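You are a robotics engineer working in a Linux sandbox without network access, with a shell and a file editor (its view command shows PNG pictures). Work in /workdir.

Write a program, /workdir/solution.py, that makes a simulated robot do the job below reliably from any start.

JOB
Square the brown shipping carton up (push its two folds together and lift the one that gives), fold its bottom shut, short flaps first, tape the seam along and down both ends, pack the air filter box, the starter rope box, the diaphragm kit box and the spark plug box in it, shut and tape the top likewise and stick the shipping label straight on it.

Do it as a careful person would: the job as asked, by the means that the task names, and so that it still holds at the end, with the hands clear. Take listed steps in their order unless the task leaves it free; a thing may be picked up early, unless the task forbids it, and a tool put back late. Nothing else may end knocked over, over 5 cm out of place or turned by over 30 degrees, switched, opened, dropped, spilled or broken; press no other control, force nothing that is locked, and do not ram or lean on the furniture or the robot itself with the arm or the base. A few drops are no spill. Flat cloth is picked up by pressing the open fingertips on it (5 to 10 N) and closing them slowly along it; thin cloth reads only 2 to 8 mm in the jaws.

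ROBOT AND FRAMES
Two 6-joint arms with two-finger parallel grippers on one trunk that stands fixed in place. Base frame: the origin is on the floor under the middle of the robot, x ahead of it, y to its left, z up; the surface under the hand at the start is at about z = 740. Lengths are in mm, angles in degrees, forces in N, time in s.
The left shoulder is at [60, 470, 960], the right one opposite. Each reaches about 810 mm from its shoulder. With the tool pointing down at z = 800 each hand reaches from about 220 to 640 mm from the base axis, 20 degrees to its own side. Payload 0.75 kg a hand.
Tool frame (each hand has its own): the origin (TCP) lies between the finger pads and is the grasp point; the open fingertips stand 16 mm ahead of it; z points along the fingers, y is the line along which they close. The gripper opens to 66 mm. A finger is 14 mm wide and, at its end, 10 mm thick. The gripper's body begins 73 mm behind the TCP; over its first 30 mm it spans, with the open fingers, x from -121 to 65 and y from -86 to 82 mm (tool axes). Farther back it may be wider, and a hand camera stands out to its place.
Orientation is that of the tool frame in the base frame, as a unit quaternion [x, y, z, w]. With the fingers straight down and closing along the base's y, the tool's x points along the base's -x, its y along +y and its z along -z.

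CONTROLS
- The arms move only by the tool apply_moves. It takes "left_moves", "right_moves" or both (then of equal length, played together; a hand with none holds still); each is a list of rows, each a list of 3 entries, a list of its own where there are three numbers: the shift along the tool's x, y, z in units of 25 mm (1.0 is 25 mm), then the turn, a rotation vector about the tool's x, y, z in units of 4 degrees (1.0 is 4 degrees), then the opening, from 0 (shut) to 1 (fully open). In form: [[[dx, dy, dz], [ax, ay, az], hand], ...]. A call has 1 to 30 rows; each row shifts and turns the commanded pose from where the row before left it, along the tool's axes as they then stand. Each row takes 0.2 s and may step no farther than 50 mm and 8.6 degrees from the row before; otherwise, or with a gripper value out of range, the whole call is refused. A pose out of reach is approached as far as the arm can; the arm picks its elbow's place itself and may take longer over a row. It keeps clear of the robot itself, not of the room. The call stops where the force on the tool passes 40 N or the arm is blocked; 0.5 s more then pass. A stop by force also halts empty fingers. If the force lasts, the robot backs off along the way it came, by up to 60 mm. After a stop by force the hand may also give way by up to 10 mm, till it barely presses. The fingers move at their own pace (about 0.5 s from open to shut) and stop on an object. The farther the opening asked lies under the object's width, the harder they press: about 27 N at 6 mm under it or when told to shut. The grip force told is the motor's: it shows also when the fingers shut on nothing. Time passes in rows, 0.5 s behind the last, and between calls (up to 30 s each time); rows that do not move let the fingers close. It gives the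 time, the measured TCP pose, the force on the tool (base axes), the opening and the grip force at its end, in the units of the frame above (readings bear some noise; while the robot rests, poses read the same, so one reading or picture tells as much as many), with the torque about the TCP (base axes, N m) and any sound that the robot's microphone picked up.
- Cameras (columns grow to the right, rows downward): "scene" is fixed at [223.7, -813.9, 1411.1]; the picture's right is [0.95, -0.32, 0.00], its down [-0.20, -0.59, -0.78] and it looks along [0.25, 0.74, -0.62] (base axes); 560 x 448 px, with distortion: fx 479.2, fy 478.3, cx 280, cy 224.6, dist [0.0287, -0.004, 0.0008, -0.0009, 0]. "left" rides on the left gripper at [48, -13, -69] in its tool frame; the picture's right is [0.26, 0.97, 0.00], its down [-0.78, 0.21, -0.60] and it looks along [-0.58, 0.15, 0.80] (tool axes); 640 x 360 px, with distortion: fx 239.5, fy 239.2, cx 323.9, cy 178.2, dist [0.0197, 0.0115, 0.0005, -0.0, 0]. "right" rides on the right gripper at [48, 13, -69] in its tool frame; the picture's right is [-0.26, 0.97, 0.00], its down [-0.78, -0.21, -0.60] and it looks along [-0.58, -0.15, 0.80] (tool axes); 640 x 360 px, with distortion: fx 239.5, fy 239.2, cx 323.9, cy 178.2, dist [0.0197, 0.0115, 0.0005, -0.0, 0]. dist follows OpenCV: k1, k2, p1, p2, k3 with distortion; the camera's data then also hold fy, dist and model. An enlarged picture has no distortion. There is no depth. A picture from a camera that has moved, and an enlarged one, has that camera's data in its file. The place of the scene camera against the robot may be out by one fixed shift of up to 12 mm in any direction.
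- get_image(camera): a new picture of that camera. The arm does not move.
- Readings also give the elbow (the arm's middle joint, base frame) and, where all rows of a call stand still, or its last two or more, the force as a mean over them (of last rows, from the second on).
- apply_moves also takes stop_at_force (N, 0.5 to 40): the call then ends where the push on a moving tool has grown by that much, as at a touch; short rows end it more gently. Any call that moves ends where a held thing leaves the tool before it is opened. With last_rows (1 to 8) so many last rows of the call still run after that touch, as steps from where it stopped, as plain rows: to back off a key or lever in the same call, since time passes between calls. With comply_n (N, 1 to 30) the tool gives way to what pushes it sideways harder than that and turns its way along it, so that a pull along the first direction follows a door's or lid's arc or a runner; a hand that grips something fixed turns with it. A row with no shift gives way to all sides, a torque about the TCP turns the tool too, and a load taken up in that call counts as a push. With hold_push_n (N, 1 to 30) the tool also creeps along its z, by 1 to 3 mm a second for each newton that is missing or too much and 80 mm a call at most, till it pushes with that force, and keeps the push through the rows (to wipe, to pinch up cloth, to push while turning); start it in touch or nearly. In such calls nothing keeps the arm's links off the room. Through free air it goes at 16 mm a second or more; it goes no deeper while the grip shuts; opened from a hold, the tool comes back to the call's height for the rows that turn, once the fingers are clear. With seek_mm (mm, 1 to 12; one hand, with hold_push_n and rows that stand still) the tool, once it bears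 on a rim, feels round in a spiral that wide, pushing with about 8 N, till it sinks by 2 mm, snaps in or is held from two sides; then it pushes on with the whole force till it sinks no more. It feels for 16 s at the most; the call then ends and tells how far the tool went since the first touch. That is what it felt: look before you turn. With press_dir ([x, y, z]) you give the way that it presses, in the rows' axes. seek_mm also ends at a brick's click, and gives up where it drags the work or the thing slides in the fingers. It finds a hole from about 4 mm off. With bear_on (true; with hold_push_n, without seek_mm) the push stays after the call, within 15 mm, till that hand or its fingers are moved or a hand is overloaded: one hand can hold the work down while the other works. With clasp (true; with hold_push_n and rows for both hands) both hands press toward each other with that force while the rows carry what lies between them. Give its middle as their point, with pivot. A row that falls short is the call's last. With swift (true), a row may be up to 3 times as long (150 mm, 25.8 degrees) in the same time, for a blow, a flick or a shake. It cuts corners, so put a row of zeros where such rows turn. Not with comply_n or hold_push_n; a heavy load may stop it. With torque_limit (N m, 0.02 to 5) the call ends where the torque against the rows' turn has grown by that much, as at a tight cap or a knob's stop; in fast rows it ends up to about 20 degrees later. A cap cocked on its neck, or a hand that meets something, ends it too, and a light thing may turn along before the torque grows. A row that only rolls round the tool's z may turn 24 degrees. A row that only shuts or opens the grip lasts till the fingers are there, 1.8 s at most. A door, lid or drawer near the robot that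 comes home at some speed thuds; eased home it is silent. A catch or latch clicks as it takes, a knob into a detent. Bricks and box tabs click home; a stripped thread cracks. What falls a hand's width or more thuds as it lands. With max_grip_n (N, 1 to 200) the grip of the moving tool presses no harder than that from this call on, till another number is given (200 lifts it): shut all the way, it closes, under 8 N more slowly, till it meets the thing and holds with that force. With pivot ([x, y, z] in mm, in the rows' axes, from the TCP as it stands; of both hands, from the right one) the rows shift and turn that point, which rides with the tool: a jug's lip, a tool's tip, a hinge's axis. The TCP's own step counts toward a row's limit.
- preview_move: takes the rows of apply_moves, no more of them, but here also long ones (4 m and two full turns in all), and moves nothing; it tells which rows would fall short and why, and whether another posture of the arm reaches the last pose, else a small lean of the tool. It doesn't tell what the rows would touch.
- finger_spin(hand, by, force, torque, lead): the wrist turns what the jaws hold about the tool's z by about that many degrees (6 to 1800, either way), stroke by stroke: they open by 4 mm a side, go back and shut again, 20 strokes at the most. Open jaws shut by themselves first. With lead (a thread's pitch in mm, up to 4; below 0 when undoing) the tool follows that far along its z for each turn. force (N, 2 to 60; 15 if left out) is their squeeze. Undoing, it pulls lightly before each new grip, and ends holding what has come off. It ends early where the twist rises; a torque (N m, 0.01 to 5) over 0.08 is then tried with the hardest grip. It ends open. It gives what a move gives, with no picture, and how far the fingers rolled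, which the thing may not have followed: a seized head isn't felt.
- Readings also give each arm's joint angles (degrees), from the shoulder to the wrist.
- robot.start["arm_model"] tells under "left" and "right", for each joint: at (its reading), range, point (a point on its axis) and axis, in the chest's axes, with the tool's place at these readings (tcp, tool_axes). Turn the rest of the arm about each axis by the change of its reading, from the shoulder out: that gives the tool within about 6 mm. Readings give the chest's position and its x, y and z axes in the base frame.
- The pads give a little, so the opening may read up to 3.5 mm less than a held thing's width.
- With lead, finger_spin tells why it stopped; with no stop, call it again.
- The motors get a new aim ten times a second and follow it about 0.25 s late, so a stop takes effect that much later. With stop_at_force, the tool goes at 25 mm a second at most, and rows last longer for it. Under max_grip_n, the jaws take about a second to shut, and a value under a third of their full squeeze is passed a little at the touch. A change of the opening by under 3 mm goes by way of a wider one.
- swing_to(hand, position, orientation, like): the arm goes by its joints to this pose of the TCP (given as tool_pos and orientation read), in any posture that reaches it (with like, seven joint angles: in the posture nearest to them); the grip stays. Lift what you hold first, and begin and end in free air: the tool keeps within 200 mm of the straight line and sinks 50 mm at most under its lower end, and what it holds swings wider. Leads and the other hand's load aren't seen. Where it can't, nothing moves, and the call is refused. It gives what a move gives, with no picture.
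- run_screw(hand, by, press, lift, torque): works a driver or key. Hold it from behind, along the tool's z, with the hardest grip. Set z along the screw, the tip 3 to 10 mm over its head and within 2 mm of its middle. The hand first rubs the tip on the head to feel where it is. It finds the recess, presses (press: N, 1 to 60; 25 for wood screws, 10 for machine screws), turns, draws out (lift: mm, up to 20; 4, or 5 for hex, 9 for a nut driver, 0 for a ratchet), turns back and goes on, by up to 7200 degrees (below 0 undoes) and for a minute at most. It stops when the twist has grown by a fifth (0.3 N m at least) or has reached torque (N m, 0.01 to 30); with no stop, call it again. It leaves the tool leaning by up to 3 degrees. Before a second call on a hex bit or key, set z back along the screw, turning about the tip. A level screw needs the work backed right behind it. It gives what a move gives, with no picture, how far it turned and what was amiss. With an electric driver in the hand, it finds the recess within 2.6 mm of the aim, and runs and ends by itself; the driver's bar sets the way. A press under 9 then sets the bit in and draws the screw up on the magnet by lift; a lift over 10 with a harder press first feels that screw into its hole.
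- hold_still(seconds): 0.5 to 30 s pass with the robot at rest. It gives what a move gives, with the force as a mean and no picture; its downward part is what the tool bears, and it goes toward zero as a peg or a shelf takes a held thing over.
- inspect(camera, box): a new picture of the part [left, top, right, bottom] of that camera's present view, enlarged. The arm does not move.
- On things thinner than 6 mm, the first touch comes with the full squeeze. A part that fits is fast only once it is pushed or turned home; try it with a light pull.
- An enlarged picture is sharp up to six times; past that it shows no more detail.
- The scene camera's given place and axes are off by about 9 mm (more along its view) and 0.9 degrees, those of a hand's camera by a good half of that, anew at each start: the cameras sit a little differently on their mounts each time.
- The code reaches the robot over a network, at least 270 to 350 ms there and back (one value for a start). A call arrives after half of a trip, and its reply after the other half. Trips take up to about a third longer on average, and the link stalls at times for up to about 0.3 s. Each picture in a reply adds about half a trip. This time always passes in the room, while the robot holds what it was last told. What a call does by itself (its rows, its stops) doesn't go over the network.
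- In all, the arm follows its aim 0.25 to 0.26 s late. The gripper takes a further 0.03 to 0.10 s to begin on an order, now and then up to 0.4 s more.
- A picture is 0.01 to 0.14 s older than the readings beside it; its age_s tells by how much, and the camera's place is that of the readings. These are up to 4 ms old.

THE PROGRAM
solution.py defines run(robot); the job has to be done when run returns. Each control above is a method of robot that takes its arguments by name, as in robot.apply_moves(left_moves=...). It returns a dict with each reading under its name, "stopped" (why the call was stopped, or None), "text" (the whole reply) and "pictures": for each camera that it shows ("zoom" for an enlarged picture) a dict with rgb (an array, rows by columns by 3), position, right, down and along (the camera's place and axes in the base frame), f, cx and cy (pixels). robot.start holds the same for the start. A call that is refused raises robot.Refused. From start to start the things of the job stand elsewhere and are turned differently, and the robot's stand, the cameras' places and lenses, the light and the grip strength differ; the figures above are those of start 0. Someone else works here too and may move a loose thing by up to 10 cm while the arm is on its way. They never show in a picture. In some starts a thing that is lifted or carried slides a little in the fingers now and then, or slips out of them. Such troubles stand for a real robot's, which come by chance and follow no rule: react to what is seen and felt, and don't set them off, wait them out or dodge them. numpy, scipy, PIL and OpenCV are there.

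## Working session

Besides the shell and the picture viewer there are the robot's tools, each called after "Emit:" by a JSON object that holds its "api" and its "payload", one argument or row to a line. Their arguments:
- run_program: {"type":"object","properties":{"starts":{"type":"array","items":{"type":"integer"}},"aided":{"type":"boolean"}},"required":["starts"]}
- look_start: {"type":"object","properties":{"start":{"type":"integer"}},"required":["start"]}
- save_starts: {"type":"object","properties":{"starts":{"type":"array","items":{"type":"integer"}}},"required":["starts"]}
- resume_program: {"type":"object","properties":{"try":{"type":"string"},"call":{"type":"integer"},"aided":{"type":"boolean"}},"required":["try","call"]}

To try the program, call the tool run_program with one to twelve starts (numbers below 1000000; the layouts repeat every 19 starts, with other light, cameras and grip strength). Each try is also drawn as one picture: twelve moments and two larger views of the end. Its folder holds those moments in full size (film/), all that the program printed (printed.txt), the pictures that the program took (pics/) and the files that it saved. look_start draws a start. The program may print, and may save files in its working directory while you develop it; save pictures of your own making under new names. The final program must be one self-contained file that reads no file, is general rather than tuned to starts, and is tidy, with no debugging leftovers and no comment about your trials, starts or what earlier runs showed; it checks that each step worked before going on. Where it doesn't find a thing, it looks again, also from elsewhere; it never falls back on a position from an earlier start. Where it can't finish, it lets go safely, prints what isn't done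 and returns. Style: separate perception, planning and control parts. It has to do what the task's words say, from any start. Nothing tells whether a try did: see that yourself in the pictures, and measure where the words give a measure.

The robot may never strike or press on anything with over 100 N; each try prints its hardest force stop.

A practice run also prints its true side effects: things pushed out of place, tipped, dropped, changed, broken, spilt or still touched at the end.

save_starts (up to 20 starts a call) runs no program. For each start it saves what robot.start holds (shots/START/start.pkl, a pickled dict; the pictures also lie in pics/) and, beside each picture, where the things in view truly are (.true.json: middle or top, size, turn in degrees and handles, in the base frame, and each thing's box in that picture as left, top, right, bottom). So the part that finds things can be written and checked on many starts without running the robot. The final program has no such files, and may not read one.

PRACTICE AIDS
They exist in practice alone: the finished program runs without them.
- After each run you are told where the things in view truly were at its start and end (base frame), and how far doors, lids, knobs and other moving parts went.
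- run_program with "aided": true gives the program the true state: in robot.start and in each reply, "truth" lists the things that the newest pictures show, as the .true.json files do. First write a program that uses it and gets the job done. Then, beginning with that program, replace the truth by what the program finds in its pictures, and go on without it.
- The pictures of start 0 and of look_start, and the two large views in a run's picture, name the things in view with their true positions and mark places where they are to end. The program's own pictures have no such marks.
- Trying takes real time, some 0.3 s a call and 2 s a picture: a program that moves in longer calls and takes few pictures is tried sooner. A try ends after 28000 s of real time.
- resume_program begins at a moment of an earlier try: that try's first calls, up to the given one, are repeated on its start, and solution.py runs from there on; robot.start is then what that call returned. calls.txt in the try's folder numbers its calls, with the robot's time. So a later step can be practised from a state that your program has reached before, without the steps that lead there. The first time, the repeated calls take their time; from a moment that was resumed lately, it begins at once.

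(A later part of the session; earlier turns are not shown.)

```bash
cd /workdir; cat src/a_geometry.py src/b_camera.py
```

```text
"""Squares up, tapes, packs, shuts and labels a shipping carton with two arms.

Parts: geometry and kinematics, perception, control, planning, and the job's steps.
Lengths are in mm, angles in degrees, forces in N; places are in the base frame.
"""
import contextlib
import functools
import itertools
import re

import cv2
import numpy as np
from scipy.ndimage import map_coordinates
from scipy.optimize import least_squares
from scipy.spatial.distance import cdist
from scipy.spatial.transform import Rotation


class Failure(Exception):
    """A step could not be finished."""


# ======================================================================================
# Geometry and kinematics
# ======================================================================================

TABLE = 740.0
HANDS = ("left", "right")
SIDE = {"left": 1, "right": -1}
X, Y, UP = np.eye(3)
POINTING_DOWN = np.diag([-1.0, 1.0, -1.0])
JOINT_RANGE = np.array([[-175, 175], [-104, 70], [2, 178], [-175, 175], [-105, 126], [-175, 175]], float)
ELBOW_OFFSET, UPPER_ARM, FOREARM, WRIST_TO_TCP = 59.5, 300.0, 300.0, 199.7
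UPRIGHT_WRIST = np.array([0, 0, 90, 0, 80, 0], float)
FULL_OPENING = 66.0
TIP = 16.0


def vec(*values):
    return np.array(values, float)


def unit(v):
    return np.asarray(v, float) / np.linalg.norm(v)


def cosd(a):
    return np.cos(np.radians(a))


def sind(a):
    return np.sin(np.radians(a))


def bearing(v):
    return float(np.degrees(np.arctan2(v[1], v[0])))


def wrap(angle, period=360.0):
    return (angle + period / 2) % period - period / 2


def rot_x(a):
    c, s = cosd(a), sind(a)
    return np.array([[1, 0, 0], [0, c, -s], [0, s, c]])


def rot_y(a):
    c, s = cosd(a), sind(a)
    return np.array([[c, 0, s], [0, 1, 0], [-s, 0, c]])


def rot_z(a):
    c, s = cosd(a), sind(a)
    return np.array([[c, -s, 0], [s, c, 0], [0, 0, 1]])


def rot_of(rotvec):
    return cv2.Rodrigues(np.radians(np.asarray(rotvec, float)))[0]


def rotvec_of(rot):
    return np.degrees(Rotation.from_matrix(rot).as_rotvec())


def axes_from(z, x=None, y=None):
    """Axes with z as given, and x or y as near to the given direction as can be."""
    z = unit(z)
    if y is None:
        y = np.cross(z, x)
    x = unit(np.cross(y, z))
    return np.column_stack([x, np.cross(z, x), z])


class Pose:
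    """A place and three axes (the columns of rot)."""

    def __init__(self, pos=(0, 0, 0), rot=np.eye(3)):
        self.pos, self.rot = np.array(pos, float), np.array(rot, float)

    def __matmul__(self, other):
        if isinstance(other, Pose):
            return Pose(self.pos + self.rot @ other.pos, self.rot @ other.rot)
        return np.asarray(other, float) @ self.rot.T + self.pos

    def inv(self):
        return Pose(-self.rot.T @ self.pos, self.rot.T)

    def shifted(self, by):
        return Pose(self.pos + by, self.rot)

    def advanced(self, by):
        return self.shifted(by * self.rot[:, 2])

    def toward(self, other, part):
        turn = rot_of(part * rotvec_of(self.rot.T @ other.rot))
        return Pose(self.pos + part * (other.pos - self.pos), self.rot @ turn)

    def gap(self, other):
        """Distance and angle to another pose."""
        return np.linalg.norm(other.pos - self.pos), np.linalg.norm(rotvec_of(self.rot.T @ other.rot))

    @property
    def yaw(self):
        return bearing(self.rot[:, 0])


def on_table(x, y, yaw=0.0, z=TABLE):
    return Pose((x, y, z), rot_z(yaw))


def corners(half):
    return np.array(list(itertools.product((-1, 1), repeat=3))) * half


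def off_block(points, pose, half):
    """How far the points are outside a block with those half sizes; below 0 inside it."""
    over = np.abs((points - pose.pos) @ pose.rot) - half
    return np.linalg.norm(np.maximum(over, 0), axis=-1) + np.minimum(over.max(-1), 0)


def footprint(pose, half):
    """Points round the sides of a block, at its middle's height."""
    return pose @ (np.array([(x, y, 0) for x in np.linspace(-1, 1, 5) for y in np.linspace(-1, 1, 3) if max(abs(x), abs(y)) == 1]) * half)


def finger_points(opening, side):
    """Points on one finger, in tool axes, from its tip back."""
    return np.array([(k * x, side * (opening / 2 + y * thick), z)
                     for x, thick, z in ((4, 5, TIP), (16, 14, -12), (29, 22, -40)) for k in (1, -1) for y in (0, 1)], float)


def shoulder(hand):
    return vec(60, 470 * SIDE[hand], 960)


def arm_points(hand, q):
    """Elbow, wrist and tool pose at these joint angles."""
    s = -SIDE[hand]
    rot = rot_z(s * q[0]) @ rot_y(q[1])
    elbow = shoulder(hand) + rot @ vec(ELBOW_OFFSET, 0, UPPER_ARM)
    rot = rot @ rot_y(q[2])
    wrist = elbow + FOREARM * rot[:, 2]
    rot = rot @ rot_z(s * q[3]) @ rot_y(q[4]) @ rot_z(s * q[5])
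    return elbow, wrist, Pose(wrist + WRIST_TO_TCP * rot[:, 2], rot)


def forward(hand, q):
    return arm_points(hand, q)[2]


def joint_axes(hand, q):
    """A point on each joint's axis, and the axes."""
    s = -SIDE[hand]
    elbow, wrist, tool = arm_points(hand, q)
    across = rot_z(s * q[0])[:, 1]
    fore = rot_z(s * q[0]) @ rot_y(q[1] + q[2]) @ rot_z(s * q[3])
    return (np.array([shoulder(hand), shoulder(hand), elbow, wrist, wrist, wrist]),
            np.array([s * UP, across, across, s * fore[:, 2], fore[:, 1], s * tool.rot[:, 2]]))


def joint_torques(hand, q, point, force):
    """The joints' torques (N m) that a force at that point makes."""
    origins, axes = joint_axes(hand, q)
    return (np.cross(point - origins, force) * axes).sum(1) / 1000


def postures(hand, pose):
    """Both sets of joint angles (wrist flipped or not) that give the pose, whatever the ranges."""
    s = -SIDE[hand]
    wrist = pose.pos - WRIST_TO_TCP * pose.rot[:, 2] - shoulder(hand)
    out, upper = np.hypot(wrist[0], wrist[1]), np.hypot(ELBOW_OFFSET, UPPER_ARM)
    cos_bend = (wrist @ wrist - upper ** 2 - FOREARM ** 2) / (2 * upper * FOREARM)
    if abs(cos_bend) > 1:
        return []
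    bend, lead = np.degrees(np.arccos(cos_bend)), bearing((UPPER_ARM, ELBOW_OFFSET))
    q1, q3 = bearing(wrist), bend + lead
    q2 = bearing((wrist[2], out)) - bearing((upper + FOREARM * cos_bend, FOREARM * sind(bend))) - lead
    m = (rot_z(q1) @ rot_y(q2 + q3)).T @ pose.rot
    q5 = np.degrees(np.arccos(np.clip(m[2, 2], -1, 1)))
    return [vec(s * q1, q2, q3, s * bearing(k * m[:, 2]), k * q5, s * bearing((-k * m[2, 0], k * m[2, 1])))
            for k in (1, -1)]


def joint_room(q):
    """How far the joints are from the ends of their ranges; a nearly straight arm counts as an end."""
    return min(np.minimum(q - JOINT_RANGE[:, 0], JOINT_RANGE[:, 1] - q).min(), q[2] - 20)


def inverse(hand, pose, near=UPRIGHT_WRIST, room=0.0):
    """The reachable posture nearest to the given one, or None."""
    found = [q for q in postures(hand, pose) if joint_room(q) >= room]
    return min(found, key=lambda q: np.abs(q - near)[3:].sum(), default=None)


def line(start, *goals, step=30.0, turn=6.0):
    """Poses along straight lines through the goals, in steps of at most that length and turn."""
    path = []
    for goal in goals:
        distance, angle = start.gap(goal)
        count = max(1, int(np.ceil(max(distance / step, angle / turn) - 1e-6)))
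        path += [start.toward(goal, k / count) for k in range(1, count + 1)]
        start = goal
    return path


def joint_line(hand, start, goal, step=36.0, turn=7.0):
    """Joint angles along a straight line in joint space, in steps that keep the tool to those limits."""
    fine = np.linspace(start, goal, 25)
    poses = [forward(hand, q) for q in fine]
    cost = np.cumsum([0] + [max(np.divide(a.gap(b), (step, turn))) + 1e-6 for a, b in zip(poses, poses[1:])])
    parts = np.interp(np.linspace(0, cost[-1], int(np.ceil(cost[-1])) + 1), cost, np.linspace(0, 1, 25))
    return [start + part * (goal - start) for part in parts[1:]]


# The carton's measures, from hinge to hinge: half its length and width, the card's thickness,
# and for the long and the short flaps how far their hinges are from the middle.
HALF_LENGTH, HALF_WIDTH, CARD, FLAP = 110.0, 75.0, 3.5, 76.2
LONG_HINGE, SHORT_HINGE = 50.8, 46.8
HALF_OUTSIDE = vec(HALF_LENGTH + CARD, HALF_WIDTH + CARD, LONG_HINGE + CARD / 2)
WALLS, BOTTOM, TOP = ("left", "right", "front", "back"), -1, 1


class Carton:
    """The carton in axes at its middle: x toward the right wall, y toward the front wall, z toward the top.

    The corner angle is 0 when it is flat and 90 when it is square; a flap's is 0 when open and 90 when shut.
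    """

    def __init__(self, pose, corner=90.0, flaps=None):
        self.pose, self.corner = pose, corner
        self.flaps = {**{(wall, end): 0.0 for wall in WALLS for end in (BOTTOM, TOP)}, **(flaps or {})}

    @staticmethod
    def resting(x, y, yaw, roll, flaps=None, corner=90.0):
        """The carton on the table, rolled about its length: upright at 0, on its front at -90, bottom up at 180."""
        pose = Pose((x, y, 0), rot_z(yaw) @ rot_x(roll))
        return Carton(pose.shifted(UP * (TABLE - Carton(pose, corner, flaps).points()[:, 2].min())), corner, flaps)

    @staticmethod
    def lying(front, corner):
        """The carton that lies on its front wall, whose middle is at that place on the table."""
        middle = (HALF_WIDTH * cosd(corner), 0, CARD + HALF_WIDTH * sind(corner))
        return Carton(front @ Pose(middle, rot_x(-90)), corner)

    def wall(self, name):
        """Axes in the middle of a wall's card, with y toward the top and z outward."""
        across = vec(cosd(self.corner), -sind(self.corner), 0)
        if name in ("left", "right"):
            middle, outward = vec(HALF_LENGTH, 0, 0), np.cross(UP, across)
        else:
            middle, outward = -HALF_WIDTH * across, vec(0, 1, 0)
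        sign = 1 if name in ("right", "front") else -1
        return self.pose @ Pose(sign * (middle + outward * CARD / 2), axes_from(sign * outward, y=UP))

    def flap(self, name, end, angle=None):
        """Axes in the middle of a flap's hinge, with y toward its free edge and z outward."""
        hinge = SHORT_HINGE if name in ("left", "right") else LONG_HINGE
        angle = self.flaps[name, end] if angle is None else angle
        return self.wall(name) @ Pose((0, end * hinge, 0), rot_z(90 - 90 * end) @ rot_x(-angle))

    def panels(self):
        """Each wall and flap by name: the axes in its middle, and its half sizes."""
        found = {}
        for name in WALLS:
            half, hinge = (HALF_WIDTH, SHORT_HINGE) if name in ("left", "right") else (HALF_LENGTH, LONG_HINGE)
            found[name] = self.wall(name), vec(half, hinge, CARD / 2)
            for end in (BOTTOM, TOP):
                found[name, end] = self.flap(name, end) @ Pose((0, FLAP / 2, 0)), vec(half - 2, FLAP / 2, CARD / 2)
        return found

    def points(self):
        """The corners of all its panels."""
        return np.concatenate([pose @ corners(half) for pose, half in self.panels().values()])

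    def rim(self):
        """Points along the edges of all its panels."""
        square = np.concatenate([np.linspace(a, b, 7) for a, b in (((-1, -1), (1, -1)), ((-1, 1), (1, 1)), ((-1, -1), (-1, 1)), ((1, -1), (1, 1)))])
        return np.concatenate([pose @ (np.c_[square, np.ones(len(square))] * half) for pose, half in self.panels().values()])

    def parts(self):
        return self.points().reshape(-1, 8, 3)

    def moved(self, pose):
        return Carton(pose, self.corner, self.flaps)

    @property
    def front(self):
        """Where the middle of the front wall is on the table, when the carton lies on it."""
        return on_table(*self.wall("front").pos[:2], self.pose.yaw)

    @property
    def roll(self):
        return 90.0 * round(bearing((self.pose.rot[2, 2], self.pose.rot[2, 1])) / 90)

    @property
    def upper_end(self):
        return TOP if self.pose.rot[2, 2] > 0 else BOTTOM

    @property
    def standing(self):
        """Level axes in the middle of the carton that stands on one of its ends."""
        return Pose(self.pose.pos, rot_z(self.pose.yaw))

    def upper_flaps(self):
        """The flaps of the upper end, by where they are as seen from the robot."""
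        end = self.upper_end
        far, near = ("front", "back") if end == TOP else ("back", "front")
        return {"left": ("left", end), "right": ("right", end), "far": (far, end), "near": (near, end)}

    def set_upper(self, **angles):
        self.flaps.update({self.upper_flaps()[place]: angle for place, angle in angles.items()})


# The tape gun, in axes at its middle as it lies: x from the handle to the roller, y toward the roll.
GUN_LEVEL, GUN_WEIGHT = TABLE + 29, 4.5
GUN_MASS_CENTRE, ROLL, ROLL_RADIUS, ROLLER, ROLLER_RADIUS = vec(30, 0, 0), vec(35.5, 8.5, 0), 55.0, vec(141.5, -51, 0), 12.0
HANDLE, HANDLE_HALF, HUB_RADIUS = vec(-88.5, -17, 0), vec(65, 11, 15), 37.0
GUN_BLOCKS = ([(Pose(HANDLE), HANDLE_HALF), (Pose((110, -38, 0)), vec(44, 25, 29))] +
              [(Pose(ROLL, rot_z(turn)), vec(52, 22, 29)) for turn in range(0, 180, 45)])

# Half sizes of the boxes, and of the label, whose y points along it into its feeder.
BOXES = {"air filter box": vec(42, 28, 17), "starter rope box": vec(33, 27, 15),
         "diaphragm kit box": vec(36, 24, 11), "spark plug box": vec(44, 13, 13)}
BOX_COLOURS = dict(zip(BOXES, ("blue", "green", "red", "yellow")))
LABEL_LEVEL, LABEL_HALF = TABLE + 75, vec(38, 57, 0)
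FEEDER, FEEDER_HALF = vec(0, 26, -37.5), vec(60, 59, 37.5)


# ======================================================================================
# Perception: cameras and their calibration
# ======================================================================================

class View:
    """One picture with its camera; the camera's axes are right, down and along."""

    def __init__(self, picture):
        self.rgb = np.asarray(picture["rgb"])
        u, _, vt = np.linalg.svd(np.column_stack([picture[k] for k in ("right", "down", "along")]))
        self.pose = self.told = Pose(picture["position"], u @ vt)
        self.focal = vec(picture["f"], picture.get("fy", picture["f"]))
        self.centre = vec(picture["cx"], picture["cy"]) - 0.5
        self.dist = np.array(picture.get("dist", np.zeros(5)), float)
        self.smooth = cv2.GaussianBlur(self.rgb.astype(np.float32), (0, 0), 0.6)
        self.size = vec(self.rgb.shape[1], self.rgb.shape[0])

    def masks(self):
        return colour_masks(self)

    def project(self, points, pose=None):
        pose = pose or self.pose
        local = (np.asarray(points, float) - pose.pos) @ pose.rot
        depth = np.maximum(local[..., 2], 1.0)
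        x, y = local[..., 0] / depth, local[..., 1] / depth
        k1, k2, p1, p2 = self.dist[:4]
        r2 = np.minimum(x * x + y * y, 4.0)
        radial = 1 + k1 * r2 + k2 * r2 * r2
        x, y = x * radial + 2 * p1 * x * y + p2 * (r2 + 2 * x * x), y * radial + p1 * (r2 + 2 * y * y) + 2 * p2 * x * y
        return np.stack([x, y], -1) * self.focal + self.centre

    def rays(self, pixels, pose=None):
        """Directions of sight through the pixels."""
        flat = (np.asarray(pixels, float).reshape(-1, 1, 2) - self.centre) / self.focal
        flat = cv2.undistortPoints(flat, np.eye(3), self.dist).reshape(-1, 2)
        return np.c_[flat, np.ones(len(flat))] @ (pose or self.pose).rot.T

    def on_level(self, pixels, z, pose=None):
        """Where the pixels lie if they are at height z."""
        pose = pose or self.pose
        rays = self.rays(pixels, pose)
        return pose.pos + rays * ((z - pose.pos[2]) / np.minimum(rays[:, 2:], -1e-3))

    def shows(self, pixels, border=3):
        return ((pixels >= border) & (pixels < self.size - 1 - border)).all(-1)


def sample(image, pixels):
    """The image's values at these (column, row) places."""
    if image.ndim == 3:
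        return np.stack([sample(image[..., k], pixels) for k in range(image.shape[2])], -1)
    return map_coordinates(image, [pixels[..., 1], pixels[..., 0]], order=1, mode="nearest")


def grown(mask, by):
    """The mask grown by so many pixels, or shrunk if that is negative."""
    kernel = cv2.getStructuringElement(cv2.MORPH_ELLIPSE, (2 * abs(by) + 1,) * 2)
    return (cv2.dilate if by > 0 else cv2.erode)(mask.astype(np.uint8), kernel) > 0


def blobs(mask, least):
    """The connected parts of a mask that have at least so many pixels, largest first."""
    count, labels, stats, _ = cv2.connectedComponentsWithStats(mask.astype(np.uint8), connectivity=4)
    order = sorted(range(1, count), key=lambda k: -stats[k, cv2.CC_STAT_AREA])
    return [labels == k for k in order if stats[k, cv2.CC_STAT_AREA] >= least]


def outline_of(mask):
    contours, _ = cv2.findContours(mask.astype(np.uint8), cv2.RETR_EXTERNAL, cv2.CHAIN_APPROX_NONE)
    return np.concatenate(contours).reshape(-1, 2).astype(float)


def pixels_of(mask):
    return np.argwhere(mask)[:, ::-1].astype(float)


def silhouette(view, parts, scale=1):
    """The pixels that convex parts cover, each part given by its corner points."""
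    cover = np.zeros((int(view.size[1]) // scale, int(view.size[0]) // scale), np.uint8)
    for part in parts:
        pixels = np.clip((view.project(part) + 0.5) / scale - 0.5, -4000, 4000)
        cv2.fillConvexPoly(cover, cv2.convexHull(np.int32(np.round(8 * pixels))), 1, shift=3)
    return cover > 0


def at_pixels(mask, pixels):
    column, row = np.moveaxis(np.round(pixels).astype(int), -1, 0)
    return mask[np.clip(row, 0, mask.shape[0] - 1), np.clip(column, 0, mask.shape[1] - 1)]


def softened(residuals, scale):
    """Residuals whose squares make the Cauchy loss, so that stray ones count little."""
    return np.sign(residuals) * np.sqrt(np.log1p((residuals / scale) ** 2))


def finger_mask(view):
    """The dark pixels where the fingers of the camera's own hand are; they take on the colour of things near them."""
    fingers = [finger_points(view.opening, side) for side in (1, -1)]
    parts = [view.tool @ np.concatenate([finger, finger[-4:] * (1.2, 1, 1.5)]) for finger in fingers]
    return grown(silhouette(view, parts), 12) & (view.smooth.max(2) < 75)


def colour_masks(view):
    """The picture's pixels by colour. The table's own green takes out the camera's colour cast."""
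    logs, light = np.log(cv2.GaussianBlur(view.smooth, (0, 0), 0.6) + 4), view.smooth.max(2)
    red, blue = logs[..., 0] - logs[..., 1], logs[..., 2] - logs[..., 1]
    table = (np.abs(red + 0.15) < 0.12) & (np.abs(blue + 0.14) < 0.13) & (light > 60)
    if table.mean() > 0.02:
        red, blue = red - np.median(red[table]) - 0.14, blue - np.median(blue[table]) - 0.14
    masks = {"table": np.hypot(red + 0.14, blue + 0.14) < 0.085,
             "card": (red > 0.05) & (red < 0.44) & (blue < -0.1) & (blue > -0.72) & (light > 45),
             "carton": (red > 0.03) & (red < 0.6) & (red - blue > 0.22),
             "blue": (blue > 0.17) & (red < -0.17),
             "green": (red < -0.33) & (blue < -0.2),
             "red": (red > 0.55) & (blue > -0.5),
             "yellow": (blue < -0.62) & (red < 0.1 - 0.22 * blue) & (red > -0.15),
             "white": (np.hypot(red, blue) < 0.1) & (light > 150)}
    masks["pale"] = (light > 1.2 * np.median(light[table] if table.any() else light)) & ~masks["card"] & ~masks["table"]
    fingers, shade = finger_mask(view), (red < -0.07) & (red + blue < -0.12)
    grey = (light < 85) & (light - view.smooth.min(2) < 8 + 0.12 * light) & ~shade
    return {"robot": grown(grown(grey, -3), 3) | fingers, **{name: mask & (light > 22) & ~fingers for name, mask in masks.items()}}


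class Calibration:
    """How an arm and its camera truly lie against their readings."""

    SPREAD = vec(1, 0.6, 0.4, 3, 1.5, 3, 5, 5, 5, 0.5, 0.5, 0.5, 2.5, 2.5, 1)

    def __init__(self, hand, values=np.zeros(15)):
        self.hand, self.values = hand, np.array(values)
        self.joint_zero, self.base_shift = self.values[:6], self.values[12:]
        self.mount_shift, self.mount_turn = self.values[6:9], rot_of(self.values[9:12])

    def tool(self, read, q):
        """The tool's true pose, from its read pose and joint angles."""
        slip = forward(self.hand, q + self.joint_zero) @ forward(self.hand, q).inv()
        return (slip @ read).shifted(self.base_shift)

    def camera(self, told, read, q):
        mount = read.inv() @ told
        return self.tool(read, q) @ Pose(mount.pos + self.mount_shift, self.mount_turn @ mount.rot)


# The flat carton, in axes at the middle of its lower long wall: x toward the fold that
# rises, y toward the top flaps.
FLAT_LEFT, FLAT_RIGHT, FLAT_HALF_WIDTH, FLAT_TOP = -110.5, 260.5, 127.0, 12.3
FLAT_MIDDLE = (FLAT_LEFT + FLAT_RIGHT) / 2


def flat_edges(spacing=7.0):
    """Points on the flat carton's outline, with their outward directions and the layer they are on."""
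    def slope(x):
        return 6.9 + (x + 110) * 0.036

    edges = [((-111, -44, 6.9), (-111, 44, 6.9), (-1, 0, 0), 0), ((261, -47, FLAT_TOP), (261, 47, FLAT_TOP), (1, 0, 0), 0)]
    for s in (1, -1):
        edges += [((-104, 127 * s, 3), (34, 127 * s, 3), (0, s, 0), 1),
                  ((-104, 123.2 * s, slope(-104)), (34, 123.2 * s, slope(34)), (0, s, 0), 2),
                  ((46, 127 * s, FLAT_TOP), (254, 127 * s, FLAT_TOP), (0, s, 0), 0),
                  ((-108, 54 * s, 6.9), (-108, 120 * s, 6.9), (-1, 0, 0), 0),
                  ((258, 54 * s, FLAT_TOP), (258, 124 * s, FLAT_TOP), (1, 0, 0), 0)]
    rows = [np.r_[point, out, layer] for a, b, out, layer in edges
            for point in np.linspace(a, b, int(np.linalg.norm(np.subtract(a, b)) / spacing) + 1)]
    rows = np.array(rows)
    return rows[:, :3], rows[:, 3:6], rows[:, 6]


def flat_blob(view, near=None):
    """The flat carton's pixels: the card-coloured patch of the right size on the table."""
    best, best_area = None, 25e3
    for blob in blobs(grown(grown(view.masks["card"], 2), -4), 1500):
        points = view.on_level(outline_of(blob), TABLE + 10)[:, :2].astype(np.float32)
        middle, sides, _ = cv2.minAreaRect(points)
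        area = cv2.contourArea(cv2.convexHull(points))
        off = np.hypot(*np.subtract(middle, (400, -70) if near is None else near[:2]))
        if off < 260 and max(sides) < 480 and min(sides) < 350 and area > best_area:
            best, best_area = grown(blob, 2), area
    return best


def flat_rim(view, blob):
    """The blob's outline where it is the carton's own, not a finger's or the picture's."""
    rim = outline_of(blob)[::3]
    return rim[view.shows(rim) & (sample(grown(view.masks["robot"], 6).astype(np.float32), rim) == 0)]


def off_flat_outline(points, flat):
    local = np.abs((flat.inv() @ points)[:, :2] - (FLAT_MIDDLE, 0)) - ((FLAT_RIGHT - FLAT_LEFT) / 2 - 2, FLAT_HALF_WIDTH)
    return np.linalg.norm(np.maximum(local, 0), axis=1) + np.minimum(local.max(1), 0)


def find_flat(view):
    """The flat carton's pose from one picture, or None. Its slots tell which end is which."""
    blob = flat_blob(view)
    if blob is None:
        return None
    points = view.on_level(flat_rim(view, blob), TABLE + 10)
    middle = view.on_level(pixels_of(blob)[::7], TABLE + 10).mean(0)

    def pose(x):
        return on_table(x[0], x[1], x[2]) @ Pose((-FLAT_MIDDLE, 0, 0))

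    fits = [least_squares(lambda x: softened(off_flat_outline(points, pose(x)), 12), (middle[0], middle[1], yaw))
            for yaw in range(-180, 0, 30)]
    x = min(fits, key=lambda fit: fit.cost).x
    own = view.masks["robot"].astype(np.float32)

    def slot_depth(flat):
        grid = np.array([[(40 + dx, s * y, 11) for dx in np.arange(-30, 31)] for s in (1, -1) for y in range(65, 115, 6)])
        pixels = view.project(flat @ grid)
        red = sample(view.smooth[..., 0], pixels)
        clear = (sample(own, pixels).max(1) == 0) & view.shows(pixels).all(1)
        return np.median((np.median(red, 1) - red.min(1))[clear]) if clear.any() else 25.0

    return max((pose(x), pose(x + (0, 0, 180))), key=slot_depth)


def card_edges(view, camera, points, outward, reach):
    """Near each outline point, where bright card ends: the pixels, their normals, and which were found."""
    pixels = view.project(points, camera)
    along = view.project(points + np.cross(outward, UP), camera) - pixels
    normal = np.c_[along[:, 1], -along[:, 0]] / np.linalg.norm(along, axis=1)[:, None]
    normal *= np.sign(((view.project(points + outward, camera) - pixels) * normal).sum(1))[:, None]
    steps = np.arange(-reach, reach + 0.01, 0.25)
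    probes, out = pixels[:, None] + steps[:, None] * normal[:, None], normal[:, None]
    red, card = view.smooth[..., 0], view.masks["card"].astype(np.float32)
    drop = sample(red, probes - 0.8 * out) - sample(red, probes + 0.8 * out)
    drop *= (sample(card, probes - 2.5 * out) > 0.5) & (sample(card, probes + 8 * out) < 0.5)
    peak = drop.argmax(1)
    weight = np.maximum(drop - 0.6 * drop.max(1, keepdims=True), 0) * (np.abs(steps - steps[peak, None]) <= 1.5)
    found = pixels + normal * ((weight @ steps) / (weight.sum(1) + 1e-6))[:, None]
    good = (drop.max(1) > 15) & (peak > 0) & (peak < len(steps) - 1) & view.shows(found)
    return found, normal, good & (sample(grown(view.masks["robot"], 5).astype(np.float32), found) == 0)


def flat_matches(view, camera, flat, reach):
    """Outline points (in the carton's axes) that this picture shows, with their pixels and normals."""
    points, outward, layer = flat_edges()
    lower, upper = (view.project(flat @ points[layer == k], camera) for k in (1, 2))
    out = view.project(flat @ (points + outward)[layer == 2], camera) - upper
    use = layer == 0
    use[layer == 1] = ((lower - upper) * out).sum(1) > 0
    use[layer == 2] = ~use[layer == 1]
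    found, normal, good = card_edges(view, camera, flat @ points[use], outward[use] @ flat.rot.T, reach)
    return points[use][good], found[good], normal[good]


def flat_misses(view, camera, flat, matches):
    points, found, normal = matches
    return ((view.project(flat @ points, camera) - found) * normal).sum(1)


def refine_flat(views, flat):
    """The flat carton's pose fitted to its edges in calibrated pictures; None if they do not show it near there."""
    x = start = vec(*flat.pos[:2], flat.yaw)

    def misses(x):
        return np.concatenate([flat_misses(view, view.pose, on_table(*x), found) for view, found in zip(views, matches)])

    for reach in (12, 5, 3):
        matches = [flat_matches(view, view.pose, on_table(*x), reach) for view in views]
        x = least_squares(lambda x: np.r_[softened(misses(x), reach / 3), (x - start) / (8, 8, 2)], x).x
    return on_table(*x) if (np.abs(misses(x)) < 2.5).sum() > 0.2 * len(flat_edges()[0]) * len(views) else None


def calibrate(views, flat):
    """Both arms' calibrations and the flat carton's pose, fitted to the hands' pictures of it.

    Also gives, for each picture, the part of its outline points that the fit meets within a pixel.
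    """
    rims = [(view, flat_blob(view, flat @ (FLAT_MIDDLE, 0, 0))) for view in views]
    rims = [(view, flat_rim(view, blob)) for view, blob in rims if blob is not None]
    start = np.r_[np.zeros(30), flat.pos[:2], flat.yaw]
    spread = np.r_[Calibration.SPREAD, Calibration.SPREAD, 100, 100, 30]

    def unpack(x):
        arms = {hand: Calibration(hand, x[15 * k:15 * k + 15]) for k, hand in enumerate(HANDS)}
        return arms, on_table(*x[30:])

    def camera(arms, view):
        return arms[view.hand].camera(view.told, view.read, view.joints)

    def rough(x, scale):
        arms, flat = unpack(x)
        off = [off_flat_outline(view.on_level(rim[::2], TABLE + 10, camera(arms, view)), flat) for view, rim in rims]
        return np.r_[0.3 * softened(np.concatenate(off), scale), (x - start) / spread]

    def misses(x, matches):
        arms, flat = unpack(x)
        return [flat_misses(view, camera(arms, view), flat, found) for view, found in zip(views, matches)]

    def fine(x, matches, scale):
        return np.r_[0.5 * softened(np.concatenate(misses(x, matches)), scale), (x - start) / spread]

    x = start
    for scale in (20, 5):
        x = least_squares(rough, x, args=(scale,), x_scale=spread, max_nfev=8).x
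    for reach, scale in ((7, 1.5), (3, 0.5), (2, 0.4)):
        arms, flat = unpack(x)
        matches = [flat_matches(view, camera(arms, view), flat, reach) for view in views]
        x = least_squares(fine, x, args=(matches, scale), x_scale=spread, max_nfev=6).x
    return (*unpack(x), [float((np.abs(miss) < 1).sum()) / len(flat_edges()[0]) for miss in misses(x, matches)])
```

```bash
cd /workdir; cat src/c_things.py src/d_control.py
```

```text
# ======================================================================================
# Perception: finding things by their outlines
# ======================================================================================

def outline_points(view, parts):
    """Points on the parts' joint outline, as blends of their corner points, with its outward normals."""
    points, blends, normals, first = np.concatenate(parts), [], [], 0
    for part in parts:
        pixels = view.project(part)
        hull = cv2.convexHull(np.float32(pixels), returnPoints=False).ravel()
        for a, b in zip(hull, np.roll(hull, -1)):
            along = pixels[b] - pixels[a]
            count = min(int(np.linalg.norm(along) / 5 + 0.5), 24)
            for share in (np.arange(count) + 0.5) / max(count, 1):
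                blends.append(np.bincount((first + a, first + b), (1 - share, share), len(points)))
                normal = unit((along[1], -along[0]))
                normals.append(normal * np.sign(normal @ (pixels[a] - pixels.mean(0))))
        first += len(part)
    blends, normals = np.reshape(blends, (-1, len(points))), np.reshape(normals, (-1, 2))
    pixels = view.project(blends @ points)
    outer = ~at_pixels(silhouette(view, parts), pixels + 3 * normals) | ~view.shows(pixels)
    return blends[outer], normals[outer]


def mask_edges(view, mask, pixels, normals, reach):
    """Where the mask ends near each pixel, along its normal; the colours place that to a part of a pixel."""
    steps = np.arange(-reach - 4, reach + 4.5)
    inside = at_pixels(mask, pixels[:, None] + steps[:, None] * normals[:, None]).astype(float)
    fall = np.lib.stride_tricks.sliding_window_view(inside, 8, axis=1) @ np.repeat((0.25, -0.25), 4)
    places = steps[:fall.shape[1]] + 3.5
    best = (fall - 0.3 * np.abs(places) / reach).argmax(1)
    rough, fine = pixels + places[best, None] * normals, np.linspace(-3, 3, 13)
    colours = sample(view.smooth, rough[:, None] + fine[:, None] * normals[:, None])
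    change = np.linalg.norm(np.diff(colours, axis=1), axis=2) ** 3 + 1e-6
    shift = change @ (fine[1:] - 0.25) / change.sum(1)
    return rough + shift[:, None] * normals, fall[np.arange(len(best)), best] > 0.7


class Fit:
    """A model fitted to its outline in pictures, each with a mask of the thing.

    The model gives the thing's convex parts for some values. "seen" is the share of the outline
    that the pictures show, "met" the share of that which the fit meets, and "doubt" how far
    each value may be off.
    """

    def __init__(self, sights, model, start, spread, reaches=(12, 5, 3), within=1.5):
        self.values = start = np.array(start, float)
        hidden = [grown(view.masks["robot"] & ~mask, 3) for view, mask in sights]
        for reach in reaches:
            parts, matches, shown, total = model(self.values), [], 0, 0
            for (view, mask), robot in zip(sights, hidden):
                blends, normals = outline_points(view, parts)
                pixels = view.project(blends @ np.concatenate(parts))
                found, good = mask_edges(view, mask, pixels, normals, reach)
                clear = view.shows(pixels, 4) & ~at_pixels(robot, pixels)
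                good &= clear & view.shows(found, 4) & ~at_pixels(robot, found)
                matches.append((view, blends[good], found[good], normals[good]))
                shown, total = shown + clear.sum(), total + len(clear)

            def misses(values):
                points = np.concatenate(model(values))
                return np.concatenate([((view.project(blends @ points) - found) * normals).sum(1) for view, blends, found, normals in matches])

            solution = least_squares(lambda values: np.r_[softened(misses(values), reach / 4), (values - start) / spread],
                                     self.values, x_scale=spread, max_nfev=6)
            self.values = solution.x
        self.seen, self.met = shown / max(total, 1), (np.abs(misses(self.values)) < within).sum() / max(shown, 1)
        self.doubt = 2 * np.sqrt(np.diag(np.linalg.inv(solution.jac.T @ solution.jac)))


def filled(mask):
    hull = cv2.convexHull(np.int32(outline_of(mask)))
    return cv2.fillConvexPoly(np.zeros(mask.shape, np.uint8), hull, 1) > 0


def patches(view, colour, level, size, near=None, gaps=0.05):
    """The patches of a colour that would be a thing of about that size (mm) at that height: each filled, with its place.

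    Gaps of up to twice that share of the size are bridged.
    """
    gaps = 1 + int(gaps * size * view.focal[0] / max(view.pose.pos[2] - level, 110))
    for blob in blobs(grown(grown(view.masks[colour], gaps), -gaps), 80)[:8]:
        blob = filled(blob)
        place = view.on_level(pixels_of(blob).mean(0), level)[0]
        span = np.sqrt(blob.sum()) * ((place - view.pose.pos) @ view.pose.rot[:, 2]) / view.focal[0]
        within = np.hypot(*(place - near)[:2]) < 170 if near is not None else 190 < place[0] < 800 and abs(place[1]) < 720
        if within and 0.5 * size < span < 1.9 * size:
            yield blob, place


def best_fit(fits, seen=0.6, met=0.7):
    return max((fit for fit in fits if fit.seen > seen and fit.met > met and fit.doubt[:3].max() < 6), key=lambda fit: fit.met, default=None)


def with_pale_print(view, blob):
    """A box's patch with the white band and the glare that belong to it."""
    pale = view.masks["pale"] & grown(blob, int(np.sqrt(blob.sum()) / 2.5))
    return filled(blobs(grown(grown(blob | pale, 1), -1), 1)[0])


def find_box(view, name, near=None, tumbled=False, others=()):
    """A box on the table outside the other things' blocks, as its pose and half sizes, or None.

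    One that has tumbled may lie on any face.
    """
    def pose(values, half):
        return on_table(*values, TABLE + half[2])

    flat, found = BOXES[name], []
    for patch, place in patches(view, BOX_COLOURS[name], TABLE + 1.3 * flat[2], 2 * np.sqrt(flat[0] * flat[1]), near, gaps=0.2):
        if any(off_block(place, *block) < 15 for block in others):
            continue
        for handicap, half in zip((0, 0.08, 0.08), (flat, flat[[0, 2, 1]], flat[[1, 2, 0]]) if tumbled else (flat,)):
            for blob in (with_pale_print(view, patch), patch):
                reach = np.sqrt(blob.sum()) / 5
                fit = best_fit([Fit([(view, blob)], lambda values: [pose(values, half) @ corners(half)], (*place[:2], yaw), (30, 30, 40),
                                    (max(reach, 8), max(reach / 2, 5), 4), 1 + reach / 12) for yaw in (0, 45, 90, 135)], seen=0.5, met=0.6)
                if fit:
                    found.append((fit.met - handicap, (pose(fit.values, half), half)))
                    if fit.met > 0.85:
                        break
    return max(found, key=lambda pair: pair[0])[1] if found else None


def box_in_carton(view, name, carton):
    """Whether the view shows the box's colour inside the open carton."""
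    inside = carton.standing @ (corners(vec(HALF_LENGTH, HALF_WIDTH, 0))[::2] + SHORT_HINGE * UP)
    return (view.masks[BOX_COLOURS[name]] & silhouette(view, [inside])).sum() > 150


def find_label(view, near=None, level=LABEL_LEVEL):
    """The pose of the label that lies flat at that height, or None. Its y points away from the robot."""
    fits = []
    for blob, place in patches(view, "white", level, 93, near):
        fits += [Fit([(view, blob)], lambda values: [on_table(*values, level) @ corners(LABEL_HALF)[::2]],
                     (*place[:2], yaw), (30, 30, 40), (16, 6, 4), 2.5) for yaw in (-135, -90, -45, 0)]
    fit = best_fit(fits)
    return fit and on_table(*fit.values[:2], wrap(fit.values[2] + 90, 180) - 90, level)


def gun_reds():
    """The gun's red parts: the rounded handle and the face of the hub."""
    handle = [(x * (HANDLE_HALF[0] - inset), y * width, z * height) for x, y, z in corners(np.ones(3))
              for inset, width, height in ((4, 11, 10), (4, 6, 15), (0, 7, 11))]
    hub = [(HUB_RADIUS * cosd(a), HUB_RADIUS * sind(a), 27) for a in range(0, 360, 15)]
    return [HANDLE + handle, ROLL + hub]


def find_gun(view, near=None):
    """The pose of the tape gun as it lies with its roll up, or None."""
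    red, reds, fits = view.masks["red"], gun_reds(), []
    spine = HANDLE + np.linspace(-1, 1, 12)[:, None] * (55, 0, 0)
    for _, place in patches(view, "red", GUN_LEVEL + 27, 66, None if near is None else near @ ROLL):
        poses = [on_table(*place[:2], yaw, GUN_LEVEL) @ Pose(-ROLL) for yaw in range(-180, 180, 4)]
        covered = [(at_pixels(red, pixels) & view.shows(pixels)).mean() for pixels in (view.project(pose @ spine) for pose in poses)]
        start = poses[np.argmax(np.convolve(covered, (1, 2, 3, 2, 1), "same"))]
        fits.append(Fit([(view, red)], lambda values: [on_table(*values, GUN_LEVEL) @ part for part in reds],
                        (*start.pos[:2], start.yaw), (30, 30, 20), (16, 8, 5), 3))
    fit = best_fit(fits, seen=0.55)
    return fit and on_table(*fit.values, GUN_LEVEL)


def fit_carton(sights, carton, place, shear):
    """The fit of the carton's place, corner and open flaps, with the carton that it gives."""
    loose = [flap for flap, angle in carton.flaps.items() if angle < 80 and carton.flap(*flap).rot[2, 1] > 0.3]

    def model(values):
        return Carton.resting(*values[:3], carton.roll, {**carton.flaps, **dict(zip(loose, values[4:]))}, values[3])

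    fit = Fit(sights, lambda values: model(values).parts(), (*place, carton.corner, *(carton.flaps[flap] for flap in loose)),
              (30, 30, 12, shear, *(1 + min(abs(carton.flaps[flap]), 8) for flap in loose)), (18, 8, 4), 2)
    fit.carton = model(fit.values)
    return fit


def likely_places(sights, carton):
    """The places round the carton's supposed one where its shape covers the most card and the least else."""
    worths = [np.where(mask, 1.0, np.where(view.masks["robot"], 0.0, -2.0))[2::4, 2::4] for view, mask in sights]
    thought = vec(*carton.pose.pos[:2], carton.pose.yaw)
    shape = on_table(*thought).inv() @ carton.parts()

    def overlap(place):
        return sum(worth[silhouette(view, on_table(*place) @ shape, 4)].sum() for (view, _), worth in zip(sights, worths))

    steps = itertools.product(range(-120, 121, 24), range(-120, 121, 24), range(-36, 37, 12))
    return sorted((thought + step for step in steps), key=overlap)[-4:]


def find_carton(views, guesses, shear=2.0):
    """The carton, fitted from the ways in which it may stand; None if it is not seen."""
    sights = [(view, grown(grown(view.masks["carton"], 1), -1)) for view in views]
    fit = best_fit([fit_carton(sights, carton, (*carton.pose.pos[:2], carton.pose.yaw), shear) for carton in guesses], seen=0.35, met=0.6)
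    fit = fit or best_fit([fit_carton(sights, carton, place, shear) for carton in guesses
                           for place in likely_places(sights, carton)], seen=0.35, met=0.5)
    return fit and fit.carton


def gone_from(view, parts):
    """Whether the view shows bare table where those parts should be."""
    cover = grown(silhouette(view, parts), -10) & ~view.masks["robot"]
    return (cover & view.masks["table"]).sum() > 0.04 * cover.sum() + 100


def tape_share(views, points, normal, across):
    """At what share of the points a view shows another hue than on the card 45 mm to their side; None if none shows them."""
    shown, differs = np.zeros((2, len(points)), bool)
    for view in views:
        for side in (1, -1):
            pair = view.project(np.stack([points + 8 * side * across, points + 48 * side * across]))
            sight = view.pose.pos - points
            clear = (view.shows(pair) & ~at_pixels(view.masks["robot"], pair)).all(0) & (sight @ normal > 0.3 * np.linalg.norm(sight, axis=1))
            logs = np.log(sample(view.smooth, pair) + 4)
            hues = logs[..., ::2] - logs[..., 1:2]
            shown |= clear
            differs |= clear & (np.linalg.norm(hues[0] - hues[1], axis=1) > 0.09)
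    return differs.sum() / shown.sum() if shown.sum() >= 3 else None


class TableMap:
    """Which cells of the table's plane were seen to be bare table, and which were seen white."""

    CELL = 10.0
    PLACES = np.stack([*np.mgrid[180:820:CELL, -300:700:CELL], np.full((64, 100), TABLE)], -1)

    def __init__(self, views):
        self.bare, self.white = np.zeros((2, *self.PLACES.shape[:2]), bool)
        for view in views:
            sight = self.PLACES - view.pose.pos
            pixels = view.project(self.PLACES)
            shown = view.shows(pixels) & (sight @ view.pose.rot[:, 2] > 100) & (np.linalg.norm(sight, axis=2) < -2.6 * sight[..., 2])
            self.bare |= shown & at_pixels(grown(view.masks["table"], -1), pixels)
            self.white |= shown & at_pixels(view.masks["white"], pixels)

    def all_in(self, cells, points):
        index = np.round((points - self.PLACES[0, 0])[:, :2] / self.CELL).astype(int)
        return ((index >= 0) & (index < cells.shape)).all() and cells[tuple(index.T)].all()

    def covered_by(self, blocks, margin):
        return np.any([off_block(self.PLACES, pose, half + (0, 0, 100)) < margin for pose, half in blocks], axis=0)

    def usable(self, loose):
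        """The cells where a thing can be put, once the loose blocks are out of the way."""
        table = grown(grown(self.bare, -1), 1)
        return grown(grown(table | (self.covered_by(loose, 25) & filled(table)), 2), -3)

    def board(self, known):
        """Blocks for the white board that leans back on its foot behind the things, if it was seen."""
        found = blobs(self.white & ~grown(grown(self.bare, -1), 1) & ~self.covered_by(known, 35) & (self.PLACES[..., 0] > 540), 40)
        if not found:
            return []
        x, y, _ = self.PLACES[found[0]].T
        foot = y[x < x.min() + 60]
        return [(Pose((x.min() - 10 + back + 100, (foot.min() + foot.max()) / 2, TABLE)), vec(100, np.ptp(foot) / 2 + 30, height))
                for back, height in ((0, 60), (25, 130), (60, 280))]


# ======================================================================================
# Control
# ======================================================================================

# The joints' stiffness (N m a degree), their friction (degrees), and the sag and added friction
# (degrees) that come with each metre of the arm's overhang.
STIFFNESS = vec(1.3, 4.6, 4.8, 0.65, 1.5, 0.15)
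FRICTION = vec(0.17, 0.12, 0.34, 0.2, 0.22, 0.19)
SAG, LOAD_FRICTION = vec(0, 1.22, 0.85, 2.72, 1.35, 0), vec(0, 0.77, 0.24, 0, 0, 0)
SHOULDER, ELBOW, WRIST = 1, 2, 4
ARM_WEIGHT, SHOULDER_TORQUE = 10.5, 15.0
ROW_STEP, ROW_TURN, ROWS_PER_CALL = 49.0, 8.4, 30


class Stopped(Failure):
    """The robot ended a move early."""


class Arm:
    """One arm: takes true poses and turns them into rows for the robot."""

    def __init__(self, hand, start):
        self.hand, self.calibration = hand, Calibration(hand)
        self.update(start)
        self.ordered = self.read          # the pose that the robot has been told
        self.aim = self.joints.copy()     # the true joint angles that are wanted
        self.lean = np.zeros(6)           # the share of each joint's friction that the order makes up for
        self.trim = np.zeros(6)           # what the order adds for sag that the model misses
        self.contact = TIP * UP           # the point, in tool axes, with which it pushes
        self.push = np.zeros(3)           # the force with which it pushes there
        self.weight = None                # a held thing's centre of mass in tool axes, and its weight
        self.load = ()                    # points on the held thing, in tool axes
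        self.opening = min(self.width, FULL_OPENING)

    def update(self, reply):
        def value(name):
            return reply[f"{self.hand}_{name}"]

        self.read = Pose(value("tool_pos"), Rotation.from_quat(value("orientation")).as_matrix())
        self.joints = np.delete(np.array(value("joint angles"), float), 2)
        self.force = np.array(reply.get(f"{self.hand}_mean force", value("contact_force")), float)
        self.width = float(value("width"))

    def set_calibration(self, calibration):
        self.aim = self.aim + calibration.joint_zero - self.calibration.joint_zero
        self.calibration = calibration

    def pose_at(self, q):
        return forward(self.hand, q).shifted(self.calibration.base_shift)

    @property
    def pose(self):
        """Where the tool truly is."""
        return self.calibration.tool(self.read, self.joints)

    @property
    def touch(self):
        """Where the point with which it pushes truly is."""
        return self.pose @ self.contact

    @property
    def goal(self):
        """Where the tool is wanted."""
        return self.pose_at(self.aim)

    def solve(self, pose, near=None, room=1.5):
        """True joint angles for a true pose, or None."""
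        near = self.aim if near is None else near
        found = [q for q in postures(self.hand, pose.shifted(-self.calibration.base_shift))
                 if joint_room(q - self.calibration.joint_zero) >= room]
        return min(found, key=lambda q: np.abs(q - near)[3:].sum(), default=None)

    def trace(self, path, near=None, room=1.5, partly=False):
        """Joint angles along a path of poses. Where a pose is out of reach or the wrist would flip,
        it gives None, or with partly it stays at the last pose that it reaches."""
        track = [self.aim if near is None else near]
        for pose in path:
            q = self.solve(pose, track[-1], room)
            if q is None or np.abs(q - track[-1]).max() > 70:
                return (track + track[-1:] * len(path))[1:len(path) + 1] if partly else None
            track.append(q)
        return track[1:]

    def burden(self, q):
        """For each joint, the arm's own overhang (m) and the torque that a held thing asks."""
        elbow, wrist, tool = arm_points(self.hand, q)
        overhang = sum(joint_torques(self.hand, q, point, weight * UP) * (np.arange(6) < count)
                       for point, weight, count in ((elbow, 0.8, 2), (wrist, 1.0, 3), (tool.pos, 0.7, 6)))
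        middle, weight = self.weight or (np.zeros(3), 0.0)
        return overhang, joint_torques(self.hand, q, tool @ middle, weight * UP)

    def strain(self, q):
        """The torque that the shoulder bears, as a part of the most that it can lift."""
        overhang, held = self.burden(q)
        return -(ARM_WEIGHT * overhang[SHOULDER] + held[SHOULDER]) / SHOULDER_TORQUE

    def order_for(self, q, last):
        """The pose to order so that the joints, with their sag and friction, go from last to q."""
        self.lean = np.where(np.abs(q - last) > 0.1, np.sign(q - last), self.lean)
        self.aim = q
        overhang, held = self.burden(q)
        motors = q - self.calibration.joint_zero + self.trim + SAG * overhang
        motors += self.lean * (FRICTION + LOAD_FRICTION * np.abs(overhang))
        motors += (held + joint_torques(self.hand, q, forward(self.hand, q) @ self.contact, self.push)) / STIFFNESS
        return forward(self.hand, np.clip(motors, JOINT_RANGE[:, 0] + 0.3, JOINT_RANGE[:, 1] - 0.3))

    def rows_needed(self, start, goal):
        """A strained shoulder and a nearly straight elbow can only move slowly."""
        return max((start[SHOULDER] - goal[SHOULDER]) / (1.0 if self.strain(start) > 0.9 else 6.0),
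                   abs(goal[ELBOW] - start[ELBOW]) / np.interp(start[ELBOW], (40, 90), (2.5, 9.0)))

    def row_to(self, pose):
        step = self.ordered.inv() @ pose
        self.ordered = pose
        return [(step.pos / 25).tolist(), (rotvec_of(step.rot) / 4).tolist(), float(np.clip(self.opening / FULL_OPENING, 0, 1))]

    @property
    def stand(self):
        """The true joint angles."""
        q = self.solve(self.pose, self.joints, room=-30)
        return self.joints + self.calibration.joint_zero if q is None else q


class Rig:
    """Both arms, the cameras and the microphone."""

    def __init__(self, robot):
        self.robot = robot
        self.arms = {hand: Arm(hand, robot.start) for hand in HANDS}
        self.left, self.right = self.arms["left"], self.arms["right"]
        self.reply, self.sounds = robot.start, []

    def take(self, reply):
        self.reply = reply
        for arm in self.arms.values():
            arm.update(reply)
        for sounds in re.findall(r"^heard: (.*)$", reply["text"], re.MULTILINE):
            self.sounds += re.findall(r"\w+", sounds)
        return reply

    def play(self, tracks, openings=None, pushes=None, **options):
        """Runs joint tracks together, each with its pushes; all three go by hand.

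        A stop also slackens the other arm, so that is told its order again. After a stop by
        force of an arm that is stretched out, where friction reads as force, it goes on.
        """
        for hand, opening in (openings or {}).items():
            self.arms[hand].opening = opening
        count = max(len(track) for track in tracks.values())
        stations = [{self.arms[hand]: (track[min(k, len(track) - 1)], pushes[hand][k] if pushes else np.zeros(3))
                     for hand, track in tracks.items()} for k in range(count)]
        for _ in range(4):
            stopped, reached = self.send(stations, options)
            if not stopped:
                return
            stations = stations[reached:]
            for arm in self.arms.values():
                if arm.hand not in tracks:
                    self.send([{arm: (arm.aim, arm.push)}], {})
            if "passed its limit" not in stopped or all(arm.aim[ELBOW] > 80 for arm in stations[0]):
                break
        raise Stopped(stopped)

    def send(self, stations, options):
        """Sends the rows for the stations. Gives the reason of a stop, or None, and the station it was bound for."""
        arms = list(stations[0])
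        orders, bound_for = {arm: [arm.ordered] for arm in arms}, [0]
        last = {arm: arm.aim if arm.push.any() else arm.stand for arm in arms}
        for k, station in enumerate(stations):
            ends, parts = {}, 1
            for arm, (q, push) in station.items():
                slow, arm.push = arm.rows_needed(arm.aim, q), push
                ends[arm] = arm.order_for(q, last[arm])
                last[arm] = np.where(np.abs(q - last[arm]) > 0.1, q, last[arm])
                parts = max(parts, int(max(slow, *np.divide(orders[arm][-1].gap(ends[arm]), (ROW_STEP, ROW_TURN)))) + 1)
            bound_for += [k] * parts
            for arm in arms:
                orders[arm] += [orders[arm][-1].toward(ends[arm], part / parts) for part in range(1, parts + 1)]
        for first in range(0, len(bound_for) - 1, ROWS_PER_CALL):
            moves = {f"{arm.hand}_moves": [arm.row_to(pose) for pose in orders[arm][first + 1:first + 1 + ROWS_PER_CALL]]
                     for arm in arms}
            reply = self.take(self.robot.apply_moves(**moves, **options))
            stopped = reply["stopped"] or next((f"{key}: {reply[key]}" for key in reply if "out of reach" in key), None)
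            if stopped:
                row = re.search(r"row (\d+)", stopped)
                k = min(first + (int(row.group(1)) if row else ROWS_PER_CALL), len(bound_for) - 1)
                for arm in self.arms.values():
                    arm.ordered = arm.read if "measured one" in stopped else orders[arm][k] if arm in arms else arm.ordered
                for arm in arms:
                    arm.aim, arm.push = arm.stand, np.zeros(3)
                return stopped, bound_for[k]
        return None, len(stations)

    def swing(self, hand, q):
        """A short move by the joints, through free air. It tells the order outright, where rows only tell changes."""
        arm = self.arms[hand]
        order = arm.order_for(q, arm.stand)
        try:
            reply = self.take(self.robot.swing_to(hand=hand, position=order.pos.tolist(), like=np.insert(q, 2, 0).tolist(),
                                                  orientation=Rotation.from_matrix(order.rot).as_quat().tolist()))
        except self.robot.Refused:
            return self.play({hand: [q]})
        arm.ordered = order
        if reply["stopped"]:
            arm.ordered, arm.aim = arm.read, arm.stand
            raise Stopped(reply["stopped"])

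    def travel(self, hand, track, opening=None):
        """Runs a joint track through free air. Rows cannot steer a nearly straight wrist, so it swings across there."""
        openings = None if opening is None else {hand: opening}
        stretches = [(straight, list(part)) for straight, part in itertools.groupby(track, key=lambda q: abs(q[WRIST]) < 11)]
        for k, (straight, part) in enumerate(stretches):
            if not straight:
                self.play({hand: part}, openings)
            else:
                self.swing(hand, stretches[k + 1][1][0] if k + 1 < len(stretches) else part[-1])
        if stretches[-1][0]:
            self.play({hand: track[-1:]}, openings)

    def move(self, step=20.0, turn=6.0, openings=None, partly=False, **stations):
        """Moves the named hands together along straight lines through their stations.

        A station is a pose, or a pose and the force with which the hand pushes there.
        """
        keys = {hand: [(self.arms[hand].goal, self.arms[hand].push)] +
                [key if isinstance(key, tuple) else (key, np.zeros(3)) for key in stations[hand]] for hand in stations}
        paths, pushes = {hand: [] for hand in keys}, {hand: [] for hand in keys}
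        for k in range(1, len(next(iter(keys.values())))):
            count = max(len(line(keys[hand][k - 1][0], keys[hand][k][0], step=step, turn=turn)) for hand in keys)
            for hand in keys:
                (start, before), (end, after) = keys[hand][k - 1:k + 1]
                paths[hand] += [start.toward(end, part / count) for part in range(1, count + 1)]
                pushes[hand] += list(np.linspace(before, after, count + 1)[1:])
        tracks = {hand: self.arms[hand].trace(path, partly=partly) for hand, path in paths.items()}
        for hand, track in tracks.items():
            if track is None:
                raise Failure(f"the {hand} hand cannot reach along its way to {paths[hand][-1].pos.round()}")
        self.play(tracks, openings, pushes)

    def grip(self, hand, opening, rows=4, **options):
        """Opens or shuts the fingers and gives their opening."""
        arm = self.arms[hand]
        self.play({hand: [arm.aim] * rows}, {hand: opening}, {hand: [arm.push] * rows}, **options)
        return arm.width

    def settle(self, *hands, within=1.5, tries=3):
        """In free air, trims the orders till the tools are where they are wanted."""
        for _ in range(tries):
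            off = [self.arms[h] for h in hands if max(np.divide(self.arms[h].pose.gap(self.arms[h].goal), (1, 0.5))) > within]
            if not off:
                return
            for arm in off:
                arm.trim = arm.trim + 0.6 * np.clip(arm.aim - arm.stand, -3, 3)
            self.play({arm.hand: [arm.aim] for arm in off})

    def wait(self, seconds):
        self.take(self.robot.hold_still(seconds=seconds))

    def look(self, hand):
        """A new picture of the hand's camera, with its calibrated pose."""
        view, arm = View(self.robot.get_image(camera=hand)["pictures"][hand]), self.arms[hand]
        view.hand, view.read, view.joints, view.tool, view.opening = hand, arm.read, arm.joints, arm.pose, arm.width
        view.pose = arm.calibration.camera(view.told, arm.read, arm.joints)
        return view
```

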